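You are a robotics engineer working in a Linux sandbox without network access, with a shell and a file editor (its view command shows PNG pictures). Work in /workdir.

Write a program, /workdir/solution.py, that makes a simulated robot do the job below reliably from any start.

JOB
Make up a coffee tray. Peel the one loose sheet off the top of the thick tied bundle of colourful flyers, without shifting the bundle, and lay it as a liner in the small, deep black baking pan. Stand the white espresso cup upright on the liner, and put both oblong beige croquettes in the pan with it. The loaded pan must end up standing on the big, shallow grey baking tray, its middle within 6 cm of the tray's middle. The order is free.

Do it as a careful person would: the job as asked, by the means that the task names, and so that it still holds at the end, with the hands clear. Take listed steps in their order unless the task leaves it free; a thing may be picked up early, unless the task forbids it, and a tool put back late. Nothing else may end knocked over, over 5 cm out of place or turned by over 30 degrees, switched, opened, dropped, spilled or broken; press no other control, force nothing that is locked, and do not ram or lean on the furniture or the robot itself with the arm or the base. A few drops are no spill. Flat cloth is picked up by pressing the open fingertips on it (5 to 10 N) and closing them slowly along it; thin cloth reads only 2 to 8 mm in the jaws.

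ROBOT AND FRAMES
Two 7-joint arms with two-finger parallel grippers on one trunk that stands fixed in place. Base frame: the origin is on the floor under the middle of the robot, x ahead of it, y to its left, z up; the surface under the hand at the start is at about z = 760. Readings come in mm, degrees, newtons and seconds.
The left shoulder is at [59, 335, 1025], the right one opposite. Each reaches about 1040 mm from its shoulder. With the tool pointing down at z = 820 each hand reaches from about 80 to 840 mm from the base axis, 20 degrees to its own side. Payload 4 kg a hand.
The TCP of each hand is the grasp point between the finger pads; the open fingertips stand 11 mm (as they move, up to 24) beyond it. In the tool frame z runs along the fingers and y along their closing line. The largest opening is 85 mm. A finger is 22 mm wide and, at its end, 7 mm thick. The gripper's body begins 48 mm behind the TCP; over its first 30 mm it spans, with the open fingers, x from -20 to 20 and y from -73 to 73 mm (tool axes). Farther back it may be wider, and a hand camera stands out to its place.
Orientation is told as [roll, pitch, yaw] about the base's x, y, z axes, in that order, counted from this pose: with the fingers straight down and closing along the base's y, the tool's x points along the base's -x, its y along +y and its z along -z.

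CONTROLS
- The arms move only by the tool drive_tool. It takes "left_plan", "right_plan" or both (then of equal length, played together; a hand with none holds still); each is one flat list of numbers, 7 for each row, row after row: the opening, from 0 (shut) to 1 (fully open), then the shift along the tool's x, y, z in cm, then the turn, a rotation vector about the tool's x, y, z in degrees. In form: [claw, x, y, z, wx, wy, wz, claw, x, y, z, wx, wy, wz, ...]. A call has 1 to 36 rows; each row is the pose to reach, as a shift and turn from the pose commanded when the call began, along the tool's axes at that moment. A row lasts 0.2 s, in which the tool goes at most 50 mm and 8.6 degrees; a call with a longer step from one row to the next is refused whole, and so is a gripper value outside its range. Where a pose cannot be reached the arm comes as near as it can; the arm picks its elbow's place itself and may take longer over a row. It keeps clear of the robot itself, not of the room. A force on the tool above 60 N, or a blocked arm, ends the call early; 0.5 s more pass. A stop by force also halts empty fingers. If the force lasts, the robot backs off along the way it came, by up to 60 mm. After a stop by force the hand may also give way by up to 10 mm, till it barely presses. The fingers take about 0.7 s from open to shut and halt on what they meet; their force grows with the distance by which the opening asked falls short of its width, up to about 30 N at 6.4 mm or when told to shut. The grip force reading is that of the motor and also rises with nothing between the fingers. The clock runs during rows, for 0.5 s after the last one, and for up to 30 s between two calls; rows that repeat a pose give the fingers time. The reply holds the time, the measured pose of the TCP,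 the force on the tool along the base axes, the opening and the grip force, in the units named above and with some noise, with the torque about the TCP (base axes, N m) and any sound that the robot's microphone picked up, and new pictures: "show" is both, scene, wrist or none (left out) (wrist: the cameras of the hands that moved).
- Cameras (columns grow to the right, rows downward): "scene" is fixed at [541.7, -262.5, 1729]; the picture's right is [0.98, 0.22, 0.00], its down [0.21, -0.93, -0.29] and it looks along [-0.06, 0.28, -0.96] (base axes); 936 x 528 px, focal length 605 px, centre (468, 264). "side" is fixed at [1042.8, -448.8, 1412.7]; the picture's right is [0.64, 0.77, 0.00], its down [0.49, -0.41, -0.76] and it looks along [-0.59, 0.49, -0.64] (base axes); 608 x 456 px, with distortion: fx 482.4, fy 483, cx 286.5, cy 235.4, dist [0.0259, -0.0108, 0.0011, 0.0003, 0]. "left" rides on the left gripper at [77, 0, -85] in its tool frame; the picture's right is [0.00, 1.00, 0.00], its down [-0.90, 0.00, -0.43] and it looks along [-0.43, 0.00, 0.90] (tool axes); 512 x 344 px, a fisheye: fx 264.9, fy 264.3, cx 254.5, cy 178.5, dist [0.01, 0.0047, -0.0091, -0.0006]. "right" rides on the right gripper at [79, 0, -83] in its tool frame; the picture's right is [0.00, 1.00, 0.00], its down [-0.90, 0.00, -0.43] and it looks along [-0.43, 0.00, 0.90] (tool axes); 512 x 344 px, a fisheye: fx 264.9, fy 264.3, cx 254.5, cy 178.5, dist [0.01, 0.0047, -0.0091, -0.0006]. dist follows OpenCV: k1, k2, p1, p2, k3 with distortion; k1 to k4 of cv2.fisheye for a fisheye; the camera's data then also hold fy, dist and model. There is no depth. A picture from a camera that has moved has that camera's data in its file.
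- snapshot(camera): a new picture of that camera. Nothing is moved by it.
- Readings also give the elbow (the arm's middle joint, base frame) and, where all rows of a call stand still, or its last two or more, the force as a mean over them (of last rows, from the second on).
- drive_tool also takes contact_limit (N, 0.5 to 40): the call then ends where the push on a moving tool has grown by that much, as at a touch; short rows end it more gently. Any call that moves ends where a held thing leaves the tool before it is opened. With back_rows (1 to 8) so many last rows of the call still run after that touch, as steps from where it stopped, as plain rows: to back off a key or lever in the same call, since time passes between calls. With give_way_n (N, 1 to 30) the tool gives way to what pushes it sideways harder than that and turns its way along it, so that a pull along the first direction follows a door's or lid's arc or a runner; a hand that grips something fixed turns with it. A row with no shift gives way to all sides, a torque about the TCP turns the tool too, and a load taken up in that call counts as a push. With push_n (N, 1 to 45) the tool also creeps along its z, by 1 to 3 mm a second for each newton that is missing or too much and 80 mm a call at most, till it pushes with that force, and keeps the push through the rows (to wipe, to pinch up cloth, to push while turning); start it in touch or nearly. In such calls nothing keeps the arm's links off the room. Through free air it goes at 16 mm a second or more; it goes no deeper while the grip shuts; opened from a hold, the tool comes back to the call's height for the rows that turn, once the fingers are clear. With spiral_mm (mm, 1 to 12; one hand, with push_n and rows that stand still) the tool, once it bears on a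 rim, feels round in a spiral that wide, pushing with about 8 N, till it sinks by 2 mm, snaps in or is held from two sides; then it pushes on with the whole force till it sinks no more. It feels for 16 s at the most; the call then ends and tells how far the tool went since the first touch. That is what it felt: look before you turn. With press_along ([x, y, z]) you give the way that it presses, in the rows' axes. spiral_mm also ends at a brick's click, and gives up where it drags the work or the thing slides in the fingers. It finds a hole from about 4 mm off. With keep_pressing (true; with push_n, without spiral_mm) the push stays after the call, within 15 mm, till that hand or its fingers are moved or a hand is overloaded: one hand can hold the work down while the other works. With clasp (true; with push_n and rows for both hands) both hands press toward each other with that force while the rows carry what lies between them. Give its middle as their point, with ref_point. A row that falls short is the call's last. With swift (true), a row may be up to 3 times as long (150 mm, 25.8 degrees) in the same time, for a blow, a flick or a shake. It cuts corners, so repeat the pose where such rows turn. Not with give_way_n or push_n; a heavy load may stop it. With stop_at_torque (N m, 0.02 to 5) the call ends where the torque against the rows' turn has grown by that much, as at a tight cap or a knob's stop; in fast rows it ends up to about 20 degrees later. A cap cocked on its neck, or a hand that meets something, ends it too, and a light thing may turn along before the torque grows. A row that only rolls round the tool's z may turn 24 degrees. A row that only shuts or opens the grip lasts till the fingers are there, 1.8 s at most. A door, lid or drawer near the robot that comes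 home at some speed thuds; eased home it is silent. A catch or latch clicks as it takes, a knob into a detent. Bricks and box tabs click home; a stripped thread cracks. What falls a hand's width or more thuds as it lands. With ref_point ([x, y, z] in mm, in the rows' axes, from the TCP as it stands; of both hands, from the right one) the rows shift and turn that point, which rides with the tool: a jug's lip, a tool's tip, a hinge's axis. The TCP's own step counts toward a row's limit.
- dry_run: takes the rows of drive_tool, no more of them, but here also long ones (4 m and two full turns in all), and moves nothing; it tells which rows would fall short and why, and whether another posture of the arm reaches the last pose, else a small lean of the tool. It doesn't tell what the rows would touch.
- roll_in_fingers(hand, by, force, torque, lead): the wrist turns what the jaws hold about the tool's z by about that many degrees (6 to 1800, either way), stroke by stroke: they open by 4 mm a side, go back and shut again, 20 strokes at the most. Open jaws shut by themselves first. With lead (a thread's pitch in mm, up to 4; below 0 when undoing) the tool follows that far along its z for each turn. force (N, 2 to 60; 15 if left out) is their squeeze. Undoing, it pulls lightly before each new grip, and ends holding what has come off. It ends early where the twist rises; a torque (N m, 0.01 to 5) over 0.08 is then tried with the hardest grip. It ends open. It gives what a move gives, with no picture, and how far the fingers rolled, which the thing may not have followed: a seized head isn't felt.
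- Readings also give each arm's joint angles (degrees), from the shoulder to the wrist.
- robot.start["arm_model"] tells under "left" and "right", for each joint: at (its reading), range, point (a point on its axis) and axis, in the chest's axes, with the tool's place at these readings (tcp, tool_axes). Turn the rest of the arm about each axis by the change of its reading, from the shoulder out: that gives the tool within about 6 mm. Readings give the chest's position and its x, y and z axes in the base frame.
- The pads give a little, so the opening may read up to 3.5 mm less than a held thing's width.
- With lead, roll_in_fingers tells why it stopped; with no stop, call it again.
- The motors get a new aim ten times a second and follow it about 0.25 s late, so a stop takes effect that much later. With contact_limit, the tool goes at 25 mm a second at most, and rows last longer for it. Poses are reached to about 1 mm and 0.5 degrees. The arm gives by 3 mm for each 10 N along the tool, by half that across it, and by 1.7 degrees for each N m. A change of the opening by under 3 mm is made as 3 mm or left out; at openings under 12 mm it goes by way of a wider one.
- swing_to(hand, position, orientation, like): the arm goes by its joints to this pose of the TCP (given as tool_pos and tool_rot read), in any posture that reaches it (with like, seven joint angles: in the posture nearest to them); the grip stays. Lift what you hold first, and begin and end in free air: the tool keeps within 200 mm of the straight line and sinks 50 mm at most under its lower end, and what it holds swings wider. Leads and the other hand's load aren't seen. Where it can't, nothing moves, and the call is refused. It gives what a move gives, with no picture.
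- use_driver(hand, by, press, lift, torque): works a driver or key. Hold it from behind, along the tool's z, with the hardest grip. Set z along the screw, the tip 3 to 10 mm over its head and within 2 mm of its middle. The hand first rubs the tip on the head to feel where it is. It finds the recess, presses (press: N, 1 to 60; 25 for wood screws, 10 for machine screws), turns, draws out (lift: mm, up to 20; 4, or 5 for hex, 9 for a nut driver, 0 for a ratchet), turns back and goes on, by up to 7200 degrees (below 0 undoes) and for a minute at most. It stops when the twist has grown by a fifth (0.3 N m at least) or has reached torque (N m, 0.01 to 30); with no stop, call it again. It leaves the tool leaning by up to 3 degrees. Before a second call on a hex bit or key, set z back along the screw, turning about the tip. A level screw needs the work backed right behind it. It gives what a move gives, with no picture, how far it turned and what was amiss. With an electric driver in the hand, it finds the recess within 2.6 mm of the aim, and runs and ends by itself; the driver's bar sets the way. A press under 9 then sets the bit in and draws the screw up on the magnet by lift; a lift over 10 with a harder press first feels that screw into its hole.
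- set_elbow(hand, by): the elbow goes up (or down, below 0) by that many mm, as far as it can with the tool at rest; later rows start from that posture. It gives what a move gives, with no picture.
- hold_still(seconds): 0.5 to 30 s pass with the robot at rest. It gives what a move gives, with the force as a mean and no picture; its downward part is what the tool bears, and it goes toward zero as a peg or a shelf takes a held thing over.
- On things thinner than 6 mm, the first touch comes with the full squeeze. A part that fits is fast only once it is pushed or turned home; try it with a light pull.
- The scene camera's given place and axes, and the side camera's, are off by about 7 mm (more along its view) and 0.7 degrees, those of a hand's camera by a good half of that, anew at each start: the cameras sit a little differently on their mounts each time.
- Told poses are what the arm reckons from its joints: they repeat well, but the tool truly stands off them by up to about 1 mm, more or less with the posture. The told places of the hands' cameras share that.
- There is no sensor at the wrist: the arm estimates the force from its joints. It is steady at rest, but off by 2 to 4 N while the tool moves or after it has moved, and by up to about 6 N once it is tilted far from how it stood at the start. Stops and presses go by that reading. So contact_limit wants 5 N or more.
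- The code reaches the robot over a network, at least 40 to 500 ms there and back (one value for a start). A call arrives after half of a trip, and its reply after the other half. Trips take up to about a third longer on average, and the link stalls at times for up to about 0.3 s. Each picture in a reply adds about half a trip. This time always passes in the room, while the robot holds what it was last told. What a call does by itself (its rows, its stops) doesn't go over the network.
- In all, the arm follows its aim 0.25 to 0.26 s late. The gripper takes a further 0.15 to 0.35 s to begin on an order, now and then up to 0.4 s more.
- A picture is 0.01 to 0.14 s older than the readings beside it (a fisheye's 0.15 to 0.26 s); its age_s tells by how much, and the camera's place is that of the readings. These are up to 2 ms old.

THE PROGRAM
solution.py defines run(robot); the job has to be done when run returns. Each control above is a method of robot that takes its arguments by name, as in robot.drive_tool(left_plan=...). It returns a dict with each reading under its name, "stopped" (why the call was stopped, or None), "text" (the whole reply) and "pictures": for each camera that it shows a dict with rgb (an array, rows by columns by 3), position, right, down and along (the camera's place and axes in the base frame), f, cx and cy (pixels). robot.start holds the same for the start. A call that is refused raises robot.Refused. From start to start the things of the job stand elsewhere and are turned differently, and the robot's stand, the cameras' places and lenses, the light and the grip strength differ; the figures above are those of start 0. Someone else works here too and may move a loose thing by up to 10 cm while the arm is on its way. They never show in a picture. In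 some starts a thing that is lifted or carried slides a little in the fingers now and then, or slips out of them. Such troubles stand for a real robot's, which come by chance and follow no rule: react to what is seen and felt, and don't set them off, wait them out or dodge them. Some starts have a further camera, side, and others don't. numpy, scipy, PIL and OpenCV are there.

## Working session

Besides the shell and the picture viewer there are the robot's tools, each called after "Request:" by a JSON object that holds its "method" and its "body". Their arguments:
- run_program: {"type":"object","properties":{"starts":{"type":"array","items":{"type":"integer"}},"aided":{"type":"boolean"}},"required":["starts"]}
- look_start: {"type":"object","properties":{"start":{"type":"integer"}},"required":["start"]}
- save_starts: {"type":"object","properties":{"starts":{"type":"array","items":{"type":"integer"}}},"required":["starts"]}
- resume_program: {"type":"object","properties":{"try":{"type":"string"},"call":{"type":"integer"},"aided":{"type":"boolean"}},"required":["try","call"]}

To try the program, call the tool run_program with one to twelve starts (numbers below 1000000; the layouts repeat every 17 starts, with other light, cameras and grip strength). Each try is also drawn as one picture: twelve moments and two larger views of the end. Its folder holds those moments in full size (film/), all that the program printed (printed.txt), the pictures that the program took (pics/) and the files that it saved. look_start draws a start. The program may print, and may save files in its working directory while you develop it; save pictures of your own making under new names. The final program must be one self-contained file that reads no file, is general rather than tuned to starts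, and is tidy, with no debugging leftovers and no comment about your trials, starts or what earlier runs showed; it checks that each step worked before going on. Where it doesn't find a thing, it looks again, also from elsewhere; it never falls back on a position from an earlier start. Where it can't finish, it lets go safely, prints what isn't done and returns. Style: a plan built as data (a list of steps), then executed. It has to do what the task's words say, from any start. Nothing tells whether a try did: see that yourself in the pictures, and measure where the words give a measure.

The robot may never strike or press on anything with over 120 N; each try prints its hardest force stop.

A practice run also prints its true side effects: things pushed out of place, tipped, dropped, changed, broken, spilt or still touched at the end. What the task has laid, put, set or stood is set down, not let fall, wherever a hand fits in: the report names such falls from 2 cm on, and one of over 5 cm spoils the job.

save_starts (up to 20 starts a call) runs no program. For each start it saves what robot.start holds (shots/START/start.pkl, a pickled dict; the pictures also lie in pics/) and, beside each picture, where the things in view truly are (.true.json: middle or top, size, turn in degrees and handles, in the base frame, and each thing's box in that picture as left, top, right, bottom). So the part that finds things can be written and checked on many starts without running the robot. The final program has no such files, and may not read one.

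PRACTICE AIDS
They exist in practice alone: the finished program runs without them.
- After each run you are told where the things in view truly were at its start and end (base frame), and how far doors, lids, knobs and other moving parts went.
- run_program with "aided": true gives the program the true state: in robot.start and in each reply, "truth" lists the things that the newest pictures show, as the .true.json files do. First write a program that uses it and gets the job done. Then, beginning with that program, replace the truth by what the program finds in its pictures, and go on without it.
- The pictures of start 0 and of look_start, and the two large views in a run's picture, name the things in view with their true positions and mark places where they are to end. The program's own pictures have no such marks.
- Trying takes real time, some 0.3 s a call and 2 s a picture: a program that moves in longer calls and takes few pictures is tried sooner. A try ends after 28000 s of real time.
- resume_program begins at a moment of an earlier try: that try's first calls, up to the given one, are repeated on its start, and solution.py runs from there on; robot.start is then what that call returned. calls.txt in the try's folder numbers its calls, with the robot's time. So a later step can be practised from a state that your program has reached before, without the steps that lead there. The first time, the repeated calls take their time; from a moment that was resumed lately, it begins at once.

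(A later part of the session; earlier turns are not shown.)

View /workdir/dev/s.jpg

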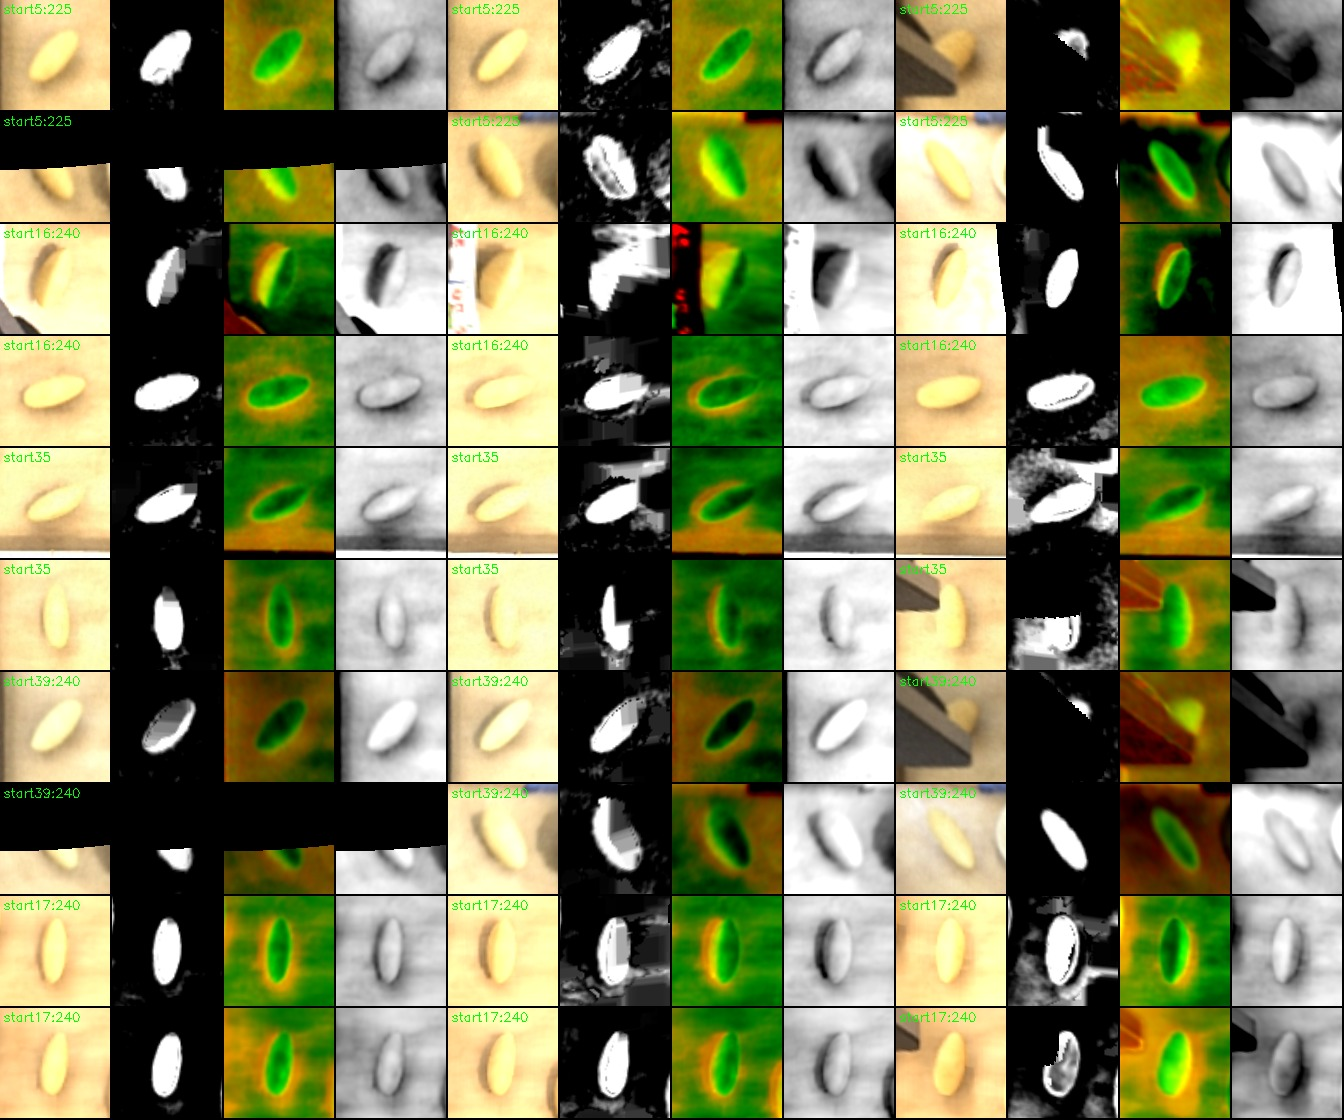

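```bash
cd /workdir; ls; wc -l src/*; cat dev/build.sh; cat src/00_head.py src/10_camera.py src/20_find.py
```

```text
__pycache__
dev
pics
runs
shots
solution.py
src
start0
  163 src/00_head.py
  142 src/10_camera.py
  212 src/20_find.py
  190 src/30_arm.py
  250 src/40_plan.py
  108 src/45_scene.py
  276 src/50_job.py
 1341 total
#!/bin/bash
# build.sh truth|dev|final
cd /workdir
case $1 in
 truth) cat src/00_head.py src/10_camera.py dev/truthfind.py src/30_arm.py src/40_plan.py src/50_job.py dev/tail.py > solution.py;;
 dev) cat src/*.py dev/tail.py > solution.py;;
 final) cat src/*.py > solution.py;;
esac
python3 -m py_compile solution.py && wc -l solution.py
"""Make up a coffee tray.

The pan goes onto the tray first, while it is empty. The loose sheet is then slid over the
bundle's edge, taken by its faces, peeled off and trailed into the pan. The cup and the two
croquettes follow. Everything is found with the hand cameras, looked at again just before it
is gripped, and checked after it has been set down.

Lengths are in mm and angles in degrees, in the base frame. A pose of a hand is
[x, y, z, yaw, lean x, lean y]: the TCP, the turn about the fingers (not wrapped, so that it
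follows the last joint) and the way in which the fingers lean off straight down.
"""
from dataclasses import dataclass, replace
from functools import cached_property
from itertools import combinations, product
from typing import Callable, NamedTuple

import cv2
import numpy as np
from scipy import ndimage
from scipy.optimize import least_squares, minimize
from scipy.spatial.transform import Rotation


# ---------------------------------------------------------------- sizes

class Size(NamedTuple):
    length: float
    width: float
    height: float
    corner: float


TABLE = 760.0
WORKSPACE = np.array([200.0, -680.0]), np.array([1060.0, 680.0])
PAN = Size(200, 170, 40, 18)
TRAY = Size(360, 260, 20, 14)
BUNDLE = Size(280, 200, 56, 2)
SHEET = Size(200, 110, 1, 0)
CUP = Size(53, 53, 50, 26.5)
CROQUETTE = Size(65, 26, 25, 12)
HANDLE_REACH = 65.0     # from the cup's axis to the end of its handle
METAL = 3.6             # wall and floor of the pan and the tray
OVERHANG = 37.0         # of the sheet, beyond the bundle's edge, when it is taken
BITE = 22.0             # how far the fingers reach onto the sheet

FULL_OPENING = 85.0
UPPER_ARM, FOREARM, WRIST_TO_TCP = 421.0, 314.0, 309.0
REACH = 722.0           # from shoulder to wrist, with some bend left in the elbow
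CAMERA_ON_TOOL = np.array([78.0, 0.0, -84.0])
DOWN = np.diag([-1.0, 1.0, -1.0])
HOVER = 105.0           # above a grasp, for the last look
TRAVEL_HEIGHT = TABLE + 175


class Setback(Exception):
    """Something did not go as intended; the step may be tried again."""


# ---------------------------------------------------------------- geometry

def unit(angle):
    return np.stack([np.cos(np.radians(angle)), np.sin(np.radians(angle))], -1)


def heading(vector):
    return np.degrees(np.arctan2(vector[..., 1], vector[..., 0]))


def wrap(angle, period=360):
    return (angle + period / 2) % period - period / 2


def turned(xy, angle):
    xy = np.asarray(xy, float)
    return xy[..., :1] * unit(angle) + xy[..., 1:2] * unit(np.add(angle, 90))


def norm(vector):
    return np.linalg.norm(vector, axis=-1)


def at_height(xy, z):
    return np.concatenate([xy, np.broadcast_to(z, xy.shape[:-1])[..., None]], -1)


@dataclass(frozen=True)
class Thing:
    """Middle, heading (long side, cup's handle or sheet's header) and height of the underside."""
    xy: np.ndarray
    yaw: float
    z: float = TABLE
    score: float = 0.0

    def world(self, local):
        return self.xy + turned(local, self.yaw)

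    def local(self, xy):
        return turned(xy - self.xy, -self.yaw)

    def outside(self, xy, size):
        """Signed distance of points from this thing's outline."""
        gap = np.abs(self.local(xy)) - np.array(size[:2]) / 2 + size.corner
        return norm(np.maximum(gap, 0)) + np.minimum(gap.max(-1), 0) - size.corner


def outline(size, spacing):
    """Points along a rounded rectangle, and their outward normals."""
    half = np.array(size[:2]) / 2 - size.corner
    points, normals = [], []
    for side in range(4):
        angle = 90 * side
        out, along = half[side % 2], half[1 - side % 2]
        count = round(2 * along / spacing)
        for k in range(count):
            points.append(turned([out + size.corner, along * (2 * (k + 0.5) / count - 1)], angle))
            normals.append(unit(angle))
        count = round(np.pi / 2 * size.corner / spacing)
        for k in range(count):
            normals.append(unit(angle + 90 * (k + 0.5) / count))
            points.append(turned([out, along], angle) + size.corner * normals[-1])
    return np.array(points), np.array(normals)


def axes(pose):
    """The tool's axes as the columns of a matrix, for one pose or for rows of poses."""
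    zero = np.zeros_like(pose[..., 3])
    lean = Rotation.from_rotvec(np.stack([pose[..., 5], -pose[..., 4], zero], -1), degrees=True)
    spin = Rotation.from_rotvec(np.stack([zero, zero, pose[..., 3]], -1), degrees=True)
    return (lean * spin).as_matrix() @ DOWN


def placed(points, poses):
    """Points given in the tool's frame, in the room."""
    return poses[..., None, :3] + points @ np.swapaxes(axes(poses), -1, -2)


def pose_with(point, on_tool, yaw, lean=(0, 0)):
    """The pose that brings a point given in the tool's frame to a point in the room."""
    pose = np.array([*point, yaw, *lean], float)
    pose[:3] -= axes(pose) @ on_tool
    return pose


def finger_length(opening):
    """How far the fingertips stand beyond the TCP; they swing on links 57.5 mm long."""
    return np.sqrt(57.5 ** 2 - (opening / 2 - 5.7) ** 2) - 33.0


def tips_at(xy, z, yaw, lean=(0, 0), opening=0.0):
    return pose_with([*xy, z], [0, 0, finger_length(opening)], yaw, lean)


def raised(pose, height):
    return pose + np.array([0, 0, height, 0, 0, 0])


def carried(pose, start, goal, turn):
    """The pose after a thing held in it has gone from start to goal and turned about its middle."""
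    xy = goal + turned(pose[:2] - start, turn)
    lean = turned(pose[4:], turn)
    yaw = np.asarray(pose[3] + turn)[..., None]
    return np.concatenate([at_height(xy, pose[2]), yaw, lean], -1)



# ---------------------------------------------------------------- pictures

def hand_parts(opening):
    """Convex pieces that cover the fingers, their links and the gripper's body, in the tool's frame."""
    half, tip = opening / 2, finger_length(opening)
    pieces = [[(11, half, tip), (11, half + 7, tip), (11, half, tip - 40), (11, half + 9, tip - 40)],
              [(19, half - 1, tip - 36), (13, half + 18, tip - 35), (13, half + 32, tip - 46),
               (19, 6, -66), (14, half / 2 + 50, -60)],
              [(22, 0, -52), (22, 60, -52), (38, 0, -72), (38, 60, -72)]]
    return [np.array([(x * front, y * side, z) for x, y, z in piece for front in (-1, 1)], float)
            for piece in pieces for side in (-1, 1)]


def beige(red, green, blue, span):
    """How far each pixel has the colour of a croquette: a little yellower than the span around it."""
    yellow = green - 0.6 * red - 0.4 * blue
    yellow -= np.nanmedian(yellow)
    warm = np.interp(green - blue, (0.1, 0.2, 0.58, 0.7), (0, 1, 1, 0)) * np.interp(red - green, (-0.05, -0.01), (0, 1))
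    # Wood that is bright enough to burn out the red looks yellower too.
    levels, woods = [0.0], [0.0]
    for level in np.arange(4.6, 5.6, 0.03):
        alike = (warm > 0.5) & (np.abs(blue - level) < 0.02)
        if alike.sum() > 1500:
            levels.append(level)
            woods.append(max(np.percentile(yellow[alike], 60), 0))
    excess = yellow - np.interp(blue, levels, woods)
    ground = ndimage.grey_opening(cv2.GaussianBlur(np.nan_to_num(excess), (0, 0), span / 16), round(span))
    share = np.interp(excess - np.maximum(ground, 0), (0.005, 0.045), (0, 1)) * np.interp(yellow, (0.15, 0.2), (1, 0)) * warm
    filled = ndimage.grey_closing(np.nan_to_num(share), round(span / 2))
    return np.float32(np.where(green > np.log(12 + 247), filled, share))


class View:
    """A picture from a hand camera, and the way from points in the room to its pixels."""

    def __init__(self, picture, arm):
        self.picture, self.arm = picture, arm
        self.pose, self.opening = arm.pose, arm.width
        self.rgb = picture["rgb"].astype(np.float32)
        self.correct(arm.camera_error)

    def correct(self, error):
        """Shift (mm) and turn (degrees) the camera, along and about its own axes, from its told place."""
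        told = np.array([self.picture[key] for key in ("right", "down", "along")]).T
        self.position = self.picture["position"] + told @ error[:3]
        self.frame = told @ Rotation.from_rotvec(error[3:], degrees=True).as_matrix()

    def pixels(self, points):
        x, y, z = np.moveaxis((points - self.position) @ self.frame, -1, 0)
        radius = np.hypot(x, y) + 1e-9
        angle = np.minimum(np.arctan2(radius, z), 1.4)
        scale = angle * np.polyval([*self.picture["dist"][::-1], 1], angle ** 2) / radius
        return np.stack([self.picture["f"] * scale * x + self.picture["cx"],
                         self.picture["fy"] * scale * y + self.picture["cy"]], -1)

    @cached_property
    def clear(self):
        """The pixels that show the room, rather than the hand or the lens's rim."""
        rows, columns = np.indices(self.rgb.shape[:2])
        hand = np.zeros(rows.shape, np.uint8)
        for part in hand_parts(self.opening):
            edges = np.concatenate([np.linspace(a, b, 5) for a, b in combinations(part, 2)])
            cv2.fillConvexPoly(hand, cv2.convexHull(self.pixels(placed(edges, self.pose)).astype(np.int32)), 1)
        angle = np.hypot(columns - self.picture["cx"], rows - self.picture["cy"]) / self.picture["f"]
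        return (cv2.distanceTransform(1 - hand, cv2.DIST_L2, 3) > 7) & (angle < 1.02)

    @cached_property
    def tints(self):
        """Logarithms of colour ratios: their steps depend on neither exposure nor colour cast."""
        logs = np.log(cv2.GaussianBlur(self.rgb, (0, 0), 0.7) + 12)
        logs[~self.clear] = np.nan
        red, green, blue = cv2.split(logs)
        span = 1.5 * CROQUETTE.width * self.picture["f"] / (self.position[2] - TABLE - CROQUETTE.height)
        return {"light": 0.3 * red + 0.5 * green + 0.2 * blue, "white": blue, "green": green - red,
                "blue": blue - red, "beige": beige(red, green, blue, span)}

    def trust(self, points):
        """How much this picture counts for things at these points: most if near and seen from above."""
        rays = self.position - points
        steepness = rays[..., 2] / norm(rays)
        return np.clip((steepness - 0.55) / 0.3, 0, 1) * np.minimum(350 / norm(rays), 2)

    def sample(self, image, points):
        """An image's values where these points appear; NaN where they are out of sight."""
        where = self.pixels(points).astype(np.float32)
        flat = where.reshape(-1, where.shape[-2], 2)
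        values = cv2.remap(image, flat, None, cv2.INTER_LINEAR, borderValue=(np.nan,) * 4)
        return values.reshape(where.shape[:-1] + image.shape[2:])

    def error_effect(self, points):
        """How each part of a camera error shifts the places on a level where these points are seen."""
        rays = points - self.position
        levers = np.eye(3)[:2] - (rays[:, :2] / rays[:, 2:])[:, :, None] * [0, 0, 1]
        return np.concatenate([levers @ self.frame, np.radians(np.cross(rays[:, None], levers) @ self.frame)], -1)


def grid(low, high, pitch):
    return np.stack(np.meshgrid(*(np.arange(a, b, pitch) for a, b in zip(low, high)), indexing="ij"), -1)


def grain(view, table):
    """The fine pattern of the table top as seen from above, and where the picture shows it well."""
    light = view.sample(view.tints["light"], table)
    sharp = np.isfinite(light) & (norm(table - view.position) < 1.5 * (view.position[2] - TABLE))
    light = np.nan_to_num(light, nan=np.nanmedian(light))
    pattern = cv2.GaussianBlur(light, (0, 0), 1.2) - cv2.GaussianBlur(light, (0, 0), 5)
    return (128 + 127 * np.tanh(pattern / 0.04)).astype(np.uint8), ndimage.minimum_filter(sharp, 31)


def calibrate(views):
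    """Find how the hand cameras sit on their mounts: the table has to look alike in all pictures."""
    arms = list(dict.fromkeys(view.arm for view in views))
    table = at_height(grid(*WORKSPACE, 1.5), TABLE)
    spots = np.argwhere(np.ones(np.array(table.shape[:2]) // 14)) * 14
    for slack in (3.0, 0.6):
        effects, shifts = [np.zeros((0, 6 * len(arms)))], [np.zeros(0)]
        for (one, first), (two, second) in combinations([(view, grain(view, table)) for view in views], 2):
            shared = spots[(first[1] & second[1])[tuple(spots.T)]]
            if len(shared) < 10:
                continue
            start = shared[:, ::-1].astype(np.float32)
            end, found, mismatch = cv2.calcOpticalFlowPyrLK(first[0], second[0], start, None, winSize=(31, 31), maxLevel=2)
            good = (found.ravel() > 0) & (mismatch.ravel() < 25)
            effect = np.zeros((good.sum(), 2, len(arms), 6))
            effect[:, :, arms.index(two.arm)] += two.error_effect(table[tuple(shared[good].T)])
            effect[:, :, arms.index(one.arm)] -= one.error_effect(table[tuple(shared[good].T)])
            effects.append(effect.reshape(-1, 6 * len(arms)))
            shifts.append(1.5 * (end - start)[good, ::-1].ravel())
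        effect, shift = np.vstack(effects), np.concatenate(shifts)
        known = np.concatenate([arm.camera_error for arm in arms])
        change = np.zeros_like(known)
        stiffness = np.tile([1 / 4, 1 / 4, 1 / 5, 1 / 0.4, 1 / 0.4, 1 / 0.4], len(arms)) * 3
        for scale in np.geomspace(3 * slack, slack, 20):
            weight = 1 / (1 + ((effect @ change + shift) / scale) ** 2)
            change = np.linalg.lstsq(np.vstack([effect * weight[:, None], np.diag(stiffness)]),
                                     -np.concatenate([shift * weight, stiffness * known]))[0]
        for arm, error in zip(arms, (known + change).reshape(-1, 6)):
            arm.camera_error = error
        for view in views:
            view.correct(view.arm.camera_error)


# ---------------------------------------------------------------- finding things by their edges

class Edge(NamedTuple):
    """Points on a thing at which a tint rises toward the inside, or runs along as a line."""
    points: np.ndarray
    normals: np.ndarray
    height: float
    tint: str
    contrast: float
    blur: float = 1.2
    is_line: bool = False
    slopes: tuple = (-np.inf, np.inf)   # it shows only to a camera this far outside it, per mm of height

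    def shows_at(self, slope):
        return (slope > self.slopes[0]) & (slope <= self.slopes[1])


class Shape(NamedTuple):
    edges: list
    symmetry: float
    pitch: float        # of the first, coarse search
    least_score: float
    plainness: Callable = lambda views, thing: 1.0


def grid_lines(xs, ys):
    """Points and normals on the lines x = xs and y = ys, midway between their crossings."""
    across = list(product(xs, np.convolve(ys, (0.5, 0.5), "valid")))
    along = list(product(np.convolve(xs, (0.5, 0.5), "valid"), ys))
    return np.array(across + along), np.array([(1.0, 0.0)] * len(across) + [(0.0, 1.0)] * len(along))


def oval(length, width, count):
    circle = unit(np.arange(count) * 360 / count)
    return circle * [length / 2, width / 2], unit(heading(circle / [length, width]))


def basin(size, spacing):
    """Dark walls: the rim of the far ones, the foot of the near ones, and the lighter floor between."""
    points, normals = outline(size, spacing)
    return [Edge(points - 2.4 * normals, normals, size.height, "light", -0.4, 2, slopes=(-np.inf, 0.05)),
            Edge(points[::2] - 2 * normals[::2], normals[::2], 5, "light", -0.4, 2.5, slopes=(0.05, np.inf)),
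            Edge(points[::2] - 4.5 * normals[::2], normals[::2], 9, "light", 0.15, 2.5, slopes=(-np.inf, -0.15))]


def plain_beige(views, thing):
    """How evenly an oval is beige while its surroundings are not, unlike any pattern or round thing."""
    inner = np.vstack([oval(52, 17, 16)[0], oval(28, 5, 8)[0]])
    outer = np.vstack([oval(80, 42, 24)[0], oval(96, 58, 16)[0]])
    total = weight = 0.0
    for view in views:
        inside, outside = (view.sample(view.tints["beige"], at_height(thing.world(points), thing.z + 12))
                           for points in (inner, outer))
        if min(np.isfinite(inside).mean(), np.isfinite(outside).mean()) > 0.4:
            trust = view.trust(np.array([*thing.xy, thing.z]))
            total += trust * max(np.nanmean(inside) - 1.5 * np.nanmean(outside), 0)
            weight += trust
    return total / max(weight, 0.1)


TOP_FLYER = Size(272, 190, 0, 0)
HEADER_POINTS, HEADER_NORMALS = outline(Size(18.5, 102, 0, 0), 9)
HANDLE_POINTS = np.array([(x, 0.0) for x in range(34, 58, 4)])

TRAY_SHAPE = Shape(basin(TRAY, 20), 180, 4, 0.55)
PAN_SHAPE = Shape(basin(PAN, 12), 180, 4, 0.3)
BUNDLE_SHAPE = Shape([Edge(*outline(TOP_FLYER, 14), BUNDLE.height, "white", 0.3, 1.5)], 180, 4, 0.35)
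SHEET_SHAPE = Shape([Edge(HEADER_POINTS + [85.7, 0], HEADER_NORMALS, 0.5, "green", 0.3),
                     Edge(*grid_lines((71.5, 30, -12, -53.5, -95), (-51, -17.3, 17.3, 51)),
                          0.5, "green", 0.1, is_line=True)], 360, 2.5, 0.3)
CUP_SHAPE = Shape([Edge(*oval(49, 49, 24), CUP.height - 1, "white", 0.25, 1.7, is_line=True),
                   Edge(*oval(44, 44, 12), CUP.height - 1, "white", -0.25),
                   Edge(HANDLE_POINTS, unit(np.full(len(HANDLE_POINTS), 90)), CUP.height - 7,
                        "white", 0.25, 4.5, is_line=True)], 360, 2.5, 0.68)
CROQUETTE_SHAPE = Shape([Edge(*oval(63, 26, 28), 12, "beige", 0.4)], 180, 2.5, 0.27, plain_beige)


def edge_maps(views, edge, plane, pitch):
    """For normals in 24 directions: how clearly the pictures show such an edge at each place."""
    normals = np.float32(unit(np.arange(0, 360, 15)))
    blur = max(0.8, edge.blur / pitch)
    total = weight = 0.0
    for view in views:
        tint = cv2.GaussianBlur(view.sample(view.tints[edge.tint], plane), (0, 0), blur)
        rise = np.array(np.gradient(tint * (-2.5 * blur / edge.contrast)))
        if edge.is_line:
            bend = np.array([np.gradient(part) for part in rise]) * (1.5 * blur)
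            evidence = np.tensordot(normals[:, :, None] * normals[:, None], bend, 2)
        else:
            evidence = np.tensordot(normals, rise, 1)
        rays = np.float32(view.position - plane)
        slope = np.tensordot(normals, rays[..., :2] / rays[..., 2:], (1, 2))
        trust = np.float32(view.trust(plane)) * np.isfinite(evidence[0])
        total += trust * edge.shows_at(slope) * np.tanh(np.nan_to_num(evidence))
        weight += trust
    return total / np.maximum(weight, 0.5)


def search(views, shape, window, z, count):
    """The places in a window at which a shape fits best, roughly."""
    margin = int(max(norm(edge.points).max() for edge in shape.edges) / shape.pitch) + 2
    plane = grid(window[0] - margin * shape.pitch, window[1] + margin * shape.pitch, shape.pitch)
    rows, columns = np.array(plane.shape[:2]) - 2 * margin
    yaws = np.linspace(0, shape.symmetry, int(np.radians(shape.symmetry) * margin / 1.8), endpoint=False)
    scores = np.zeros((len(yaws), rows, columns), np.float32)
    for edge in shape.edges:
        maps = edge_maps(views, edge, at_height(plane, z + edge.height), shape.pitch)
        for score, yaw in zip(scores, yaws):
            cells = np.round(turned(edge.points, yaw) / shape.pitch).astype(int) + margin
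            for (i, j), way in zip(cells, np.round((heading(edge.normals) + yaw) / 15).astype(int)):
                score += maps[way % 24, i:i + rows, j:j + columns]
    best = scores.max(0)
    peaks = np.argwhere((best == ndimage.maximum_filter(best, 7)) & (best > 0))
    peaks = peaks[np.argsort(-best[tuple(peaks.T)])[:count]]
    return [Thing(plane[i + margin, j + margin], yaws[scores[:, i, j].argmax()], z) for i, j in peaks]


def trace(view, edge, thing, reach):
    """For an edge's points in sight: how they move with the thing's x, y, z and yaw, how far the
    picture is trusted, how well it shows the edge just there, and where and how well it does best."""
    points = at_height(thing.world(edge.points), thing.z + edge.height)
    normals = at_height(turned(edge.normals, thing.yaw), 0.0)
    rays = view.position - points
    slope = (rays * normals).sum(1) / rays[:, 2]
    effect = np.column_stack([normals[:, :2], -slope, np.radians((turned(edge.points, 90) * edge.normals).sum(1))])
    blur = max(edge.blur, norm(rays).mean() / 260)
    span = round(2 * (reach + 2 * blur))
    offsets = np.arange(-span, span + 1) / 2
    profiles = view.sample(view.tints[edge.tint], points[:, None] + offsets[:, None] * normals[:, None])
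    seen = np.isfinite(profiles).all(1) & edge.shows_at(slope)
    order = 2 if edge.is_line else 1
    response = ndimage.gaussian_filter1d(profiles[seen] - profiles[seen, span, None], 2 * blur, order=order, mode="nearest")
    response *= -2.5 * (2 * blur) ** order / edge.contrast
    likely = np.maximum(response, 0) * np.maximum(1 - (offsets / (reach + blur)) ** 2, 0)
    peak = (likely / (likely.max(1, keepdims=True) + 1e-9)) ** 10 + 1e-9
    return (effect[seen], view.trust(points[seen]), np.tanh(response[:, span]),
            peak @ offsets / peak.sum(1), np.tanh(likely.max(1)))


def refine(views, shape, thing):
    """Settle a shape on the edges nearby, and score it by how much of it shows."""
    floor = thing.z
    for reach in (5, 3, 2, 2):
        traces = [trace(view, edge, thing, reach) for view in views for edge in shape.edges]
        effect, trust, evidence, offsets, strength = map(np.concatenate, zip(*traces))
        stiffness, change = np.diag([0.1, 0.1, 0.5, 0.01]), np.zeros(4)
        for _ in range(5):
            weight = trust * strength ** 2 / (1 + (3 * (effect @ change - offsets) / reach) ** 2)
            change = np.linalg.solve(effect.T * weight @ effect + stiffness,
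                                     effect.T @ (weight * offsets) + stiffness[2] * (floor - thing.z))
        thing = Thing(thing.xy + change[:2], thing.yaw + change[3], thing.z + change[2])
    enough = 0.4 * sum(len(edge.points) for edge in shape.edges)
    return replace(thing, z=floor, score=trust @ evidence / max(trust.sum(), enough) * shape.plainness(views, thing))


def around(xy, reach):
    return xy - reach, xy + reach


def find(views, shape, window=WORKSPACE, z=TABLE, count=5):
    """The things of this shape that the pictures show in a window, the clearest first."""
    found = []
    candidates = [refine(views, shape, thing) for thing in search(views, shape, window, z, count)]
    for thing in sorted(candidates, key=lambda t: -t.score):
        if thing.score >= shape.least_score and all(norm(thing.xy - other.xy) > 18 for other in found):
            found.append(thing)
    return found


def follow(views, shape, thing, others=()):
    """A thing that was seen before: where it was, unless it shows more clearly somewhere near."""
    stayed = refine(views, shape, thing)
    for rival in find(views, shape, around(thing.xy, 125), thing.z):
        if all(norm(rival.xy - other.xy) > 18 for other in others):
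            if stayed.score < shape.least_score or rival.score > stayed.score + 0.18:
                return rival
    return stayed if stayed.score >= shape.least_score else None


def shows_table(view):
    """The pixels that are smooth and of the table top's colour, which is the commonest light one."""
    colours = np.dstack([view.tints[name] for name in ("light", "green", "blue")]) / np.float32([0.5, 0.1, 0.17])
    samples = colours[view.clear][::20]
    wood = np.median(samples[samples[:, 0] > np.median(samples[:, 0])], 0)
    for _ in range(5):
        wood = np.average(samples, 0, np.exp(-8 * norm(samples - wood) ** 2))
    steep = ndimage.gaussian_gradient_magnitude(view.tints["white"], 1.0) > 0.025
    plain = ndimage.binary_opening((np.abs(colours - wood).max(-1) < 1) & ~steep, iterations=5)
    return np.where(view.clear, plain, np.nan).astype(np.float32)


class Clutter:
    """What else stands on the table: the room that the pictures show, but never as empty."""
    PITCH, TALLEST = 6.0, 84.0

    def __init__(self, views, known):
        plane = grid(*WORKSPACE, self.PITCH)
        masks = [shows_table(view) for view in views]
        filled = np.all([thing.outside(plane, size) > 14 for thing, size in known], 0)
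        layers = []
        for height in np.arange(0, self.TALLEST, self.PITCH):
            level = at_height(plane, TABLE + height)
            empty = np.fmax.reduce([view.sample(mask, level) for view, mask in zip(views, masks)])
            filled = ndimage.binary_opening(filled & (empty < 0.9), np.ones((4, 4)))
            layers.append(filled)
        self.distances = self.PITCH * ndimage.distance_transform_edt(~np.dstack(layers + [np.zeros_like(filled)] * 8))

    def distance(self, points):
        cells = (points - [*WORKSPACE[0], TABLE]) / self.PITCH
        return ndimage.map_coordinates(self.distances, np.moveaxis(cells, -1, 0), order=1, mode="nearest")
```

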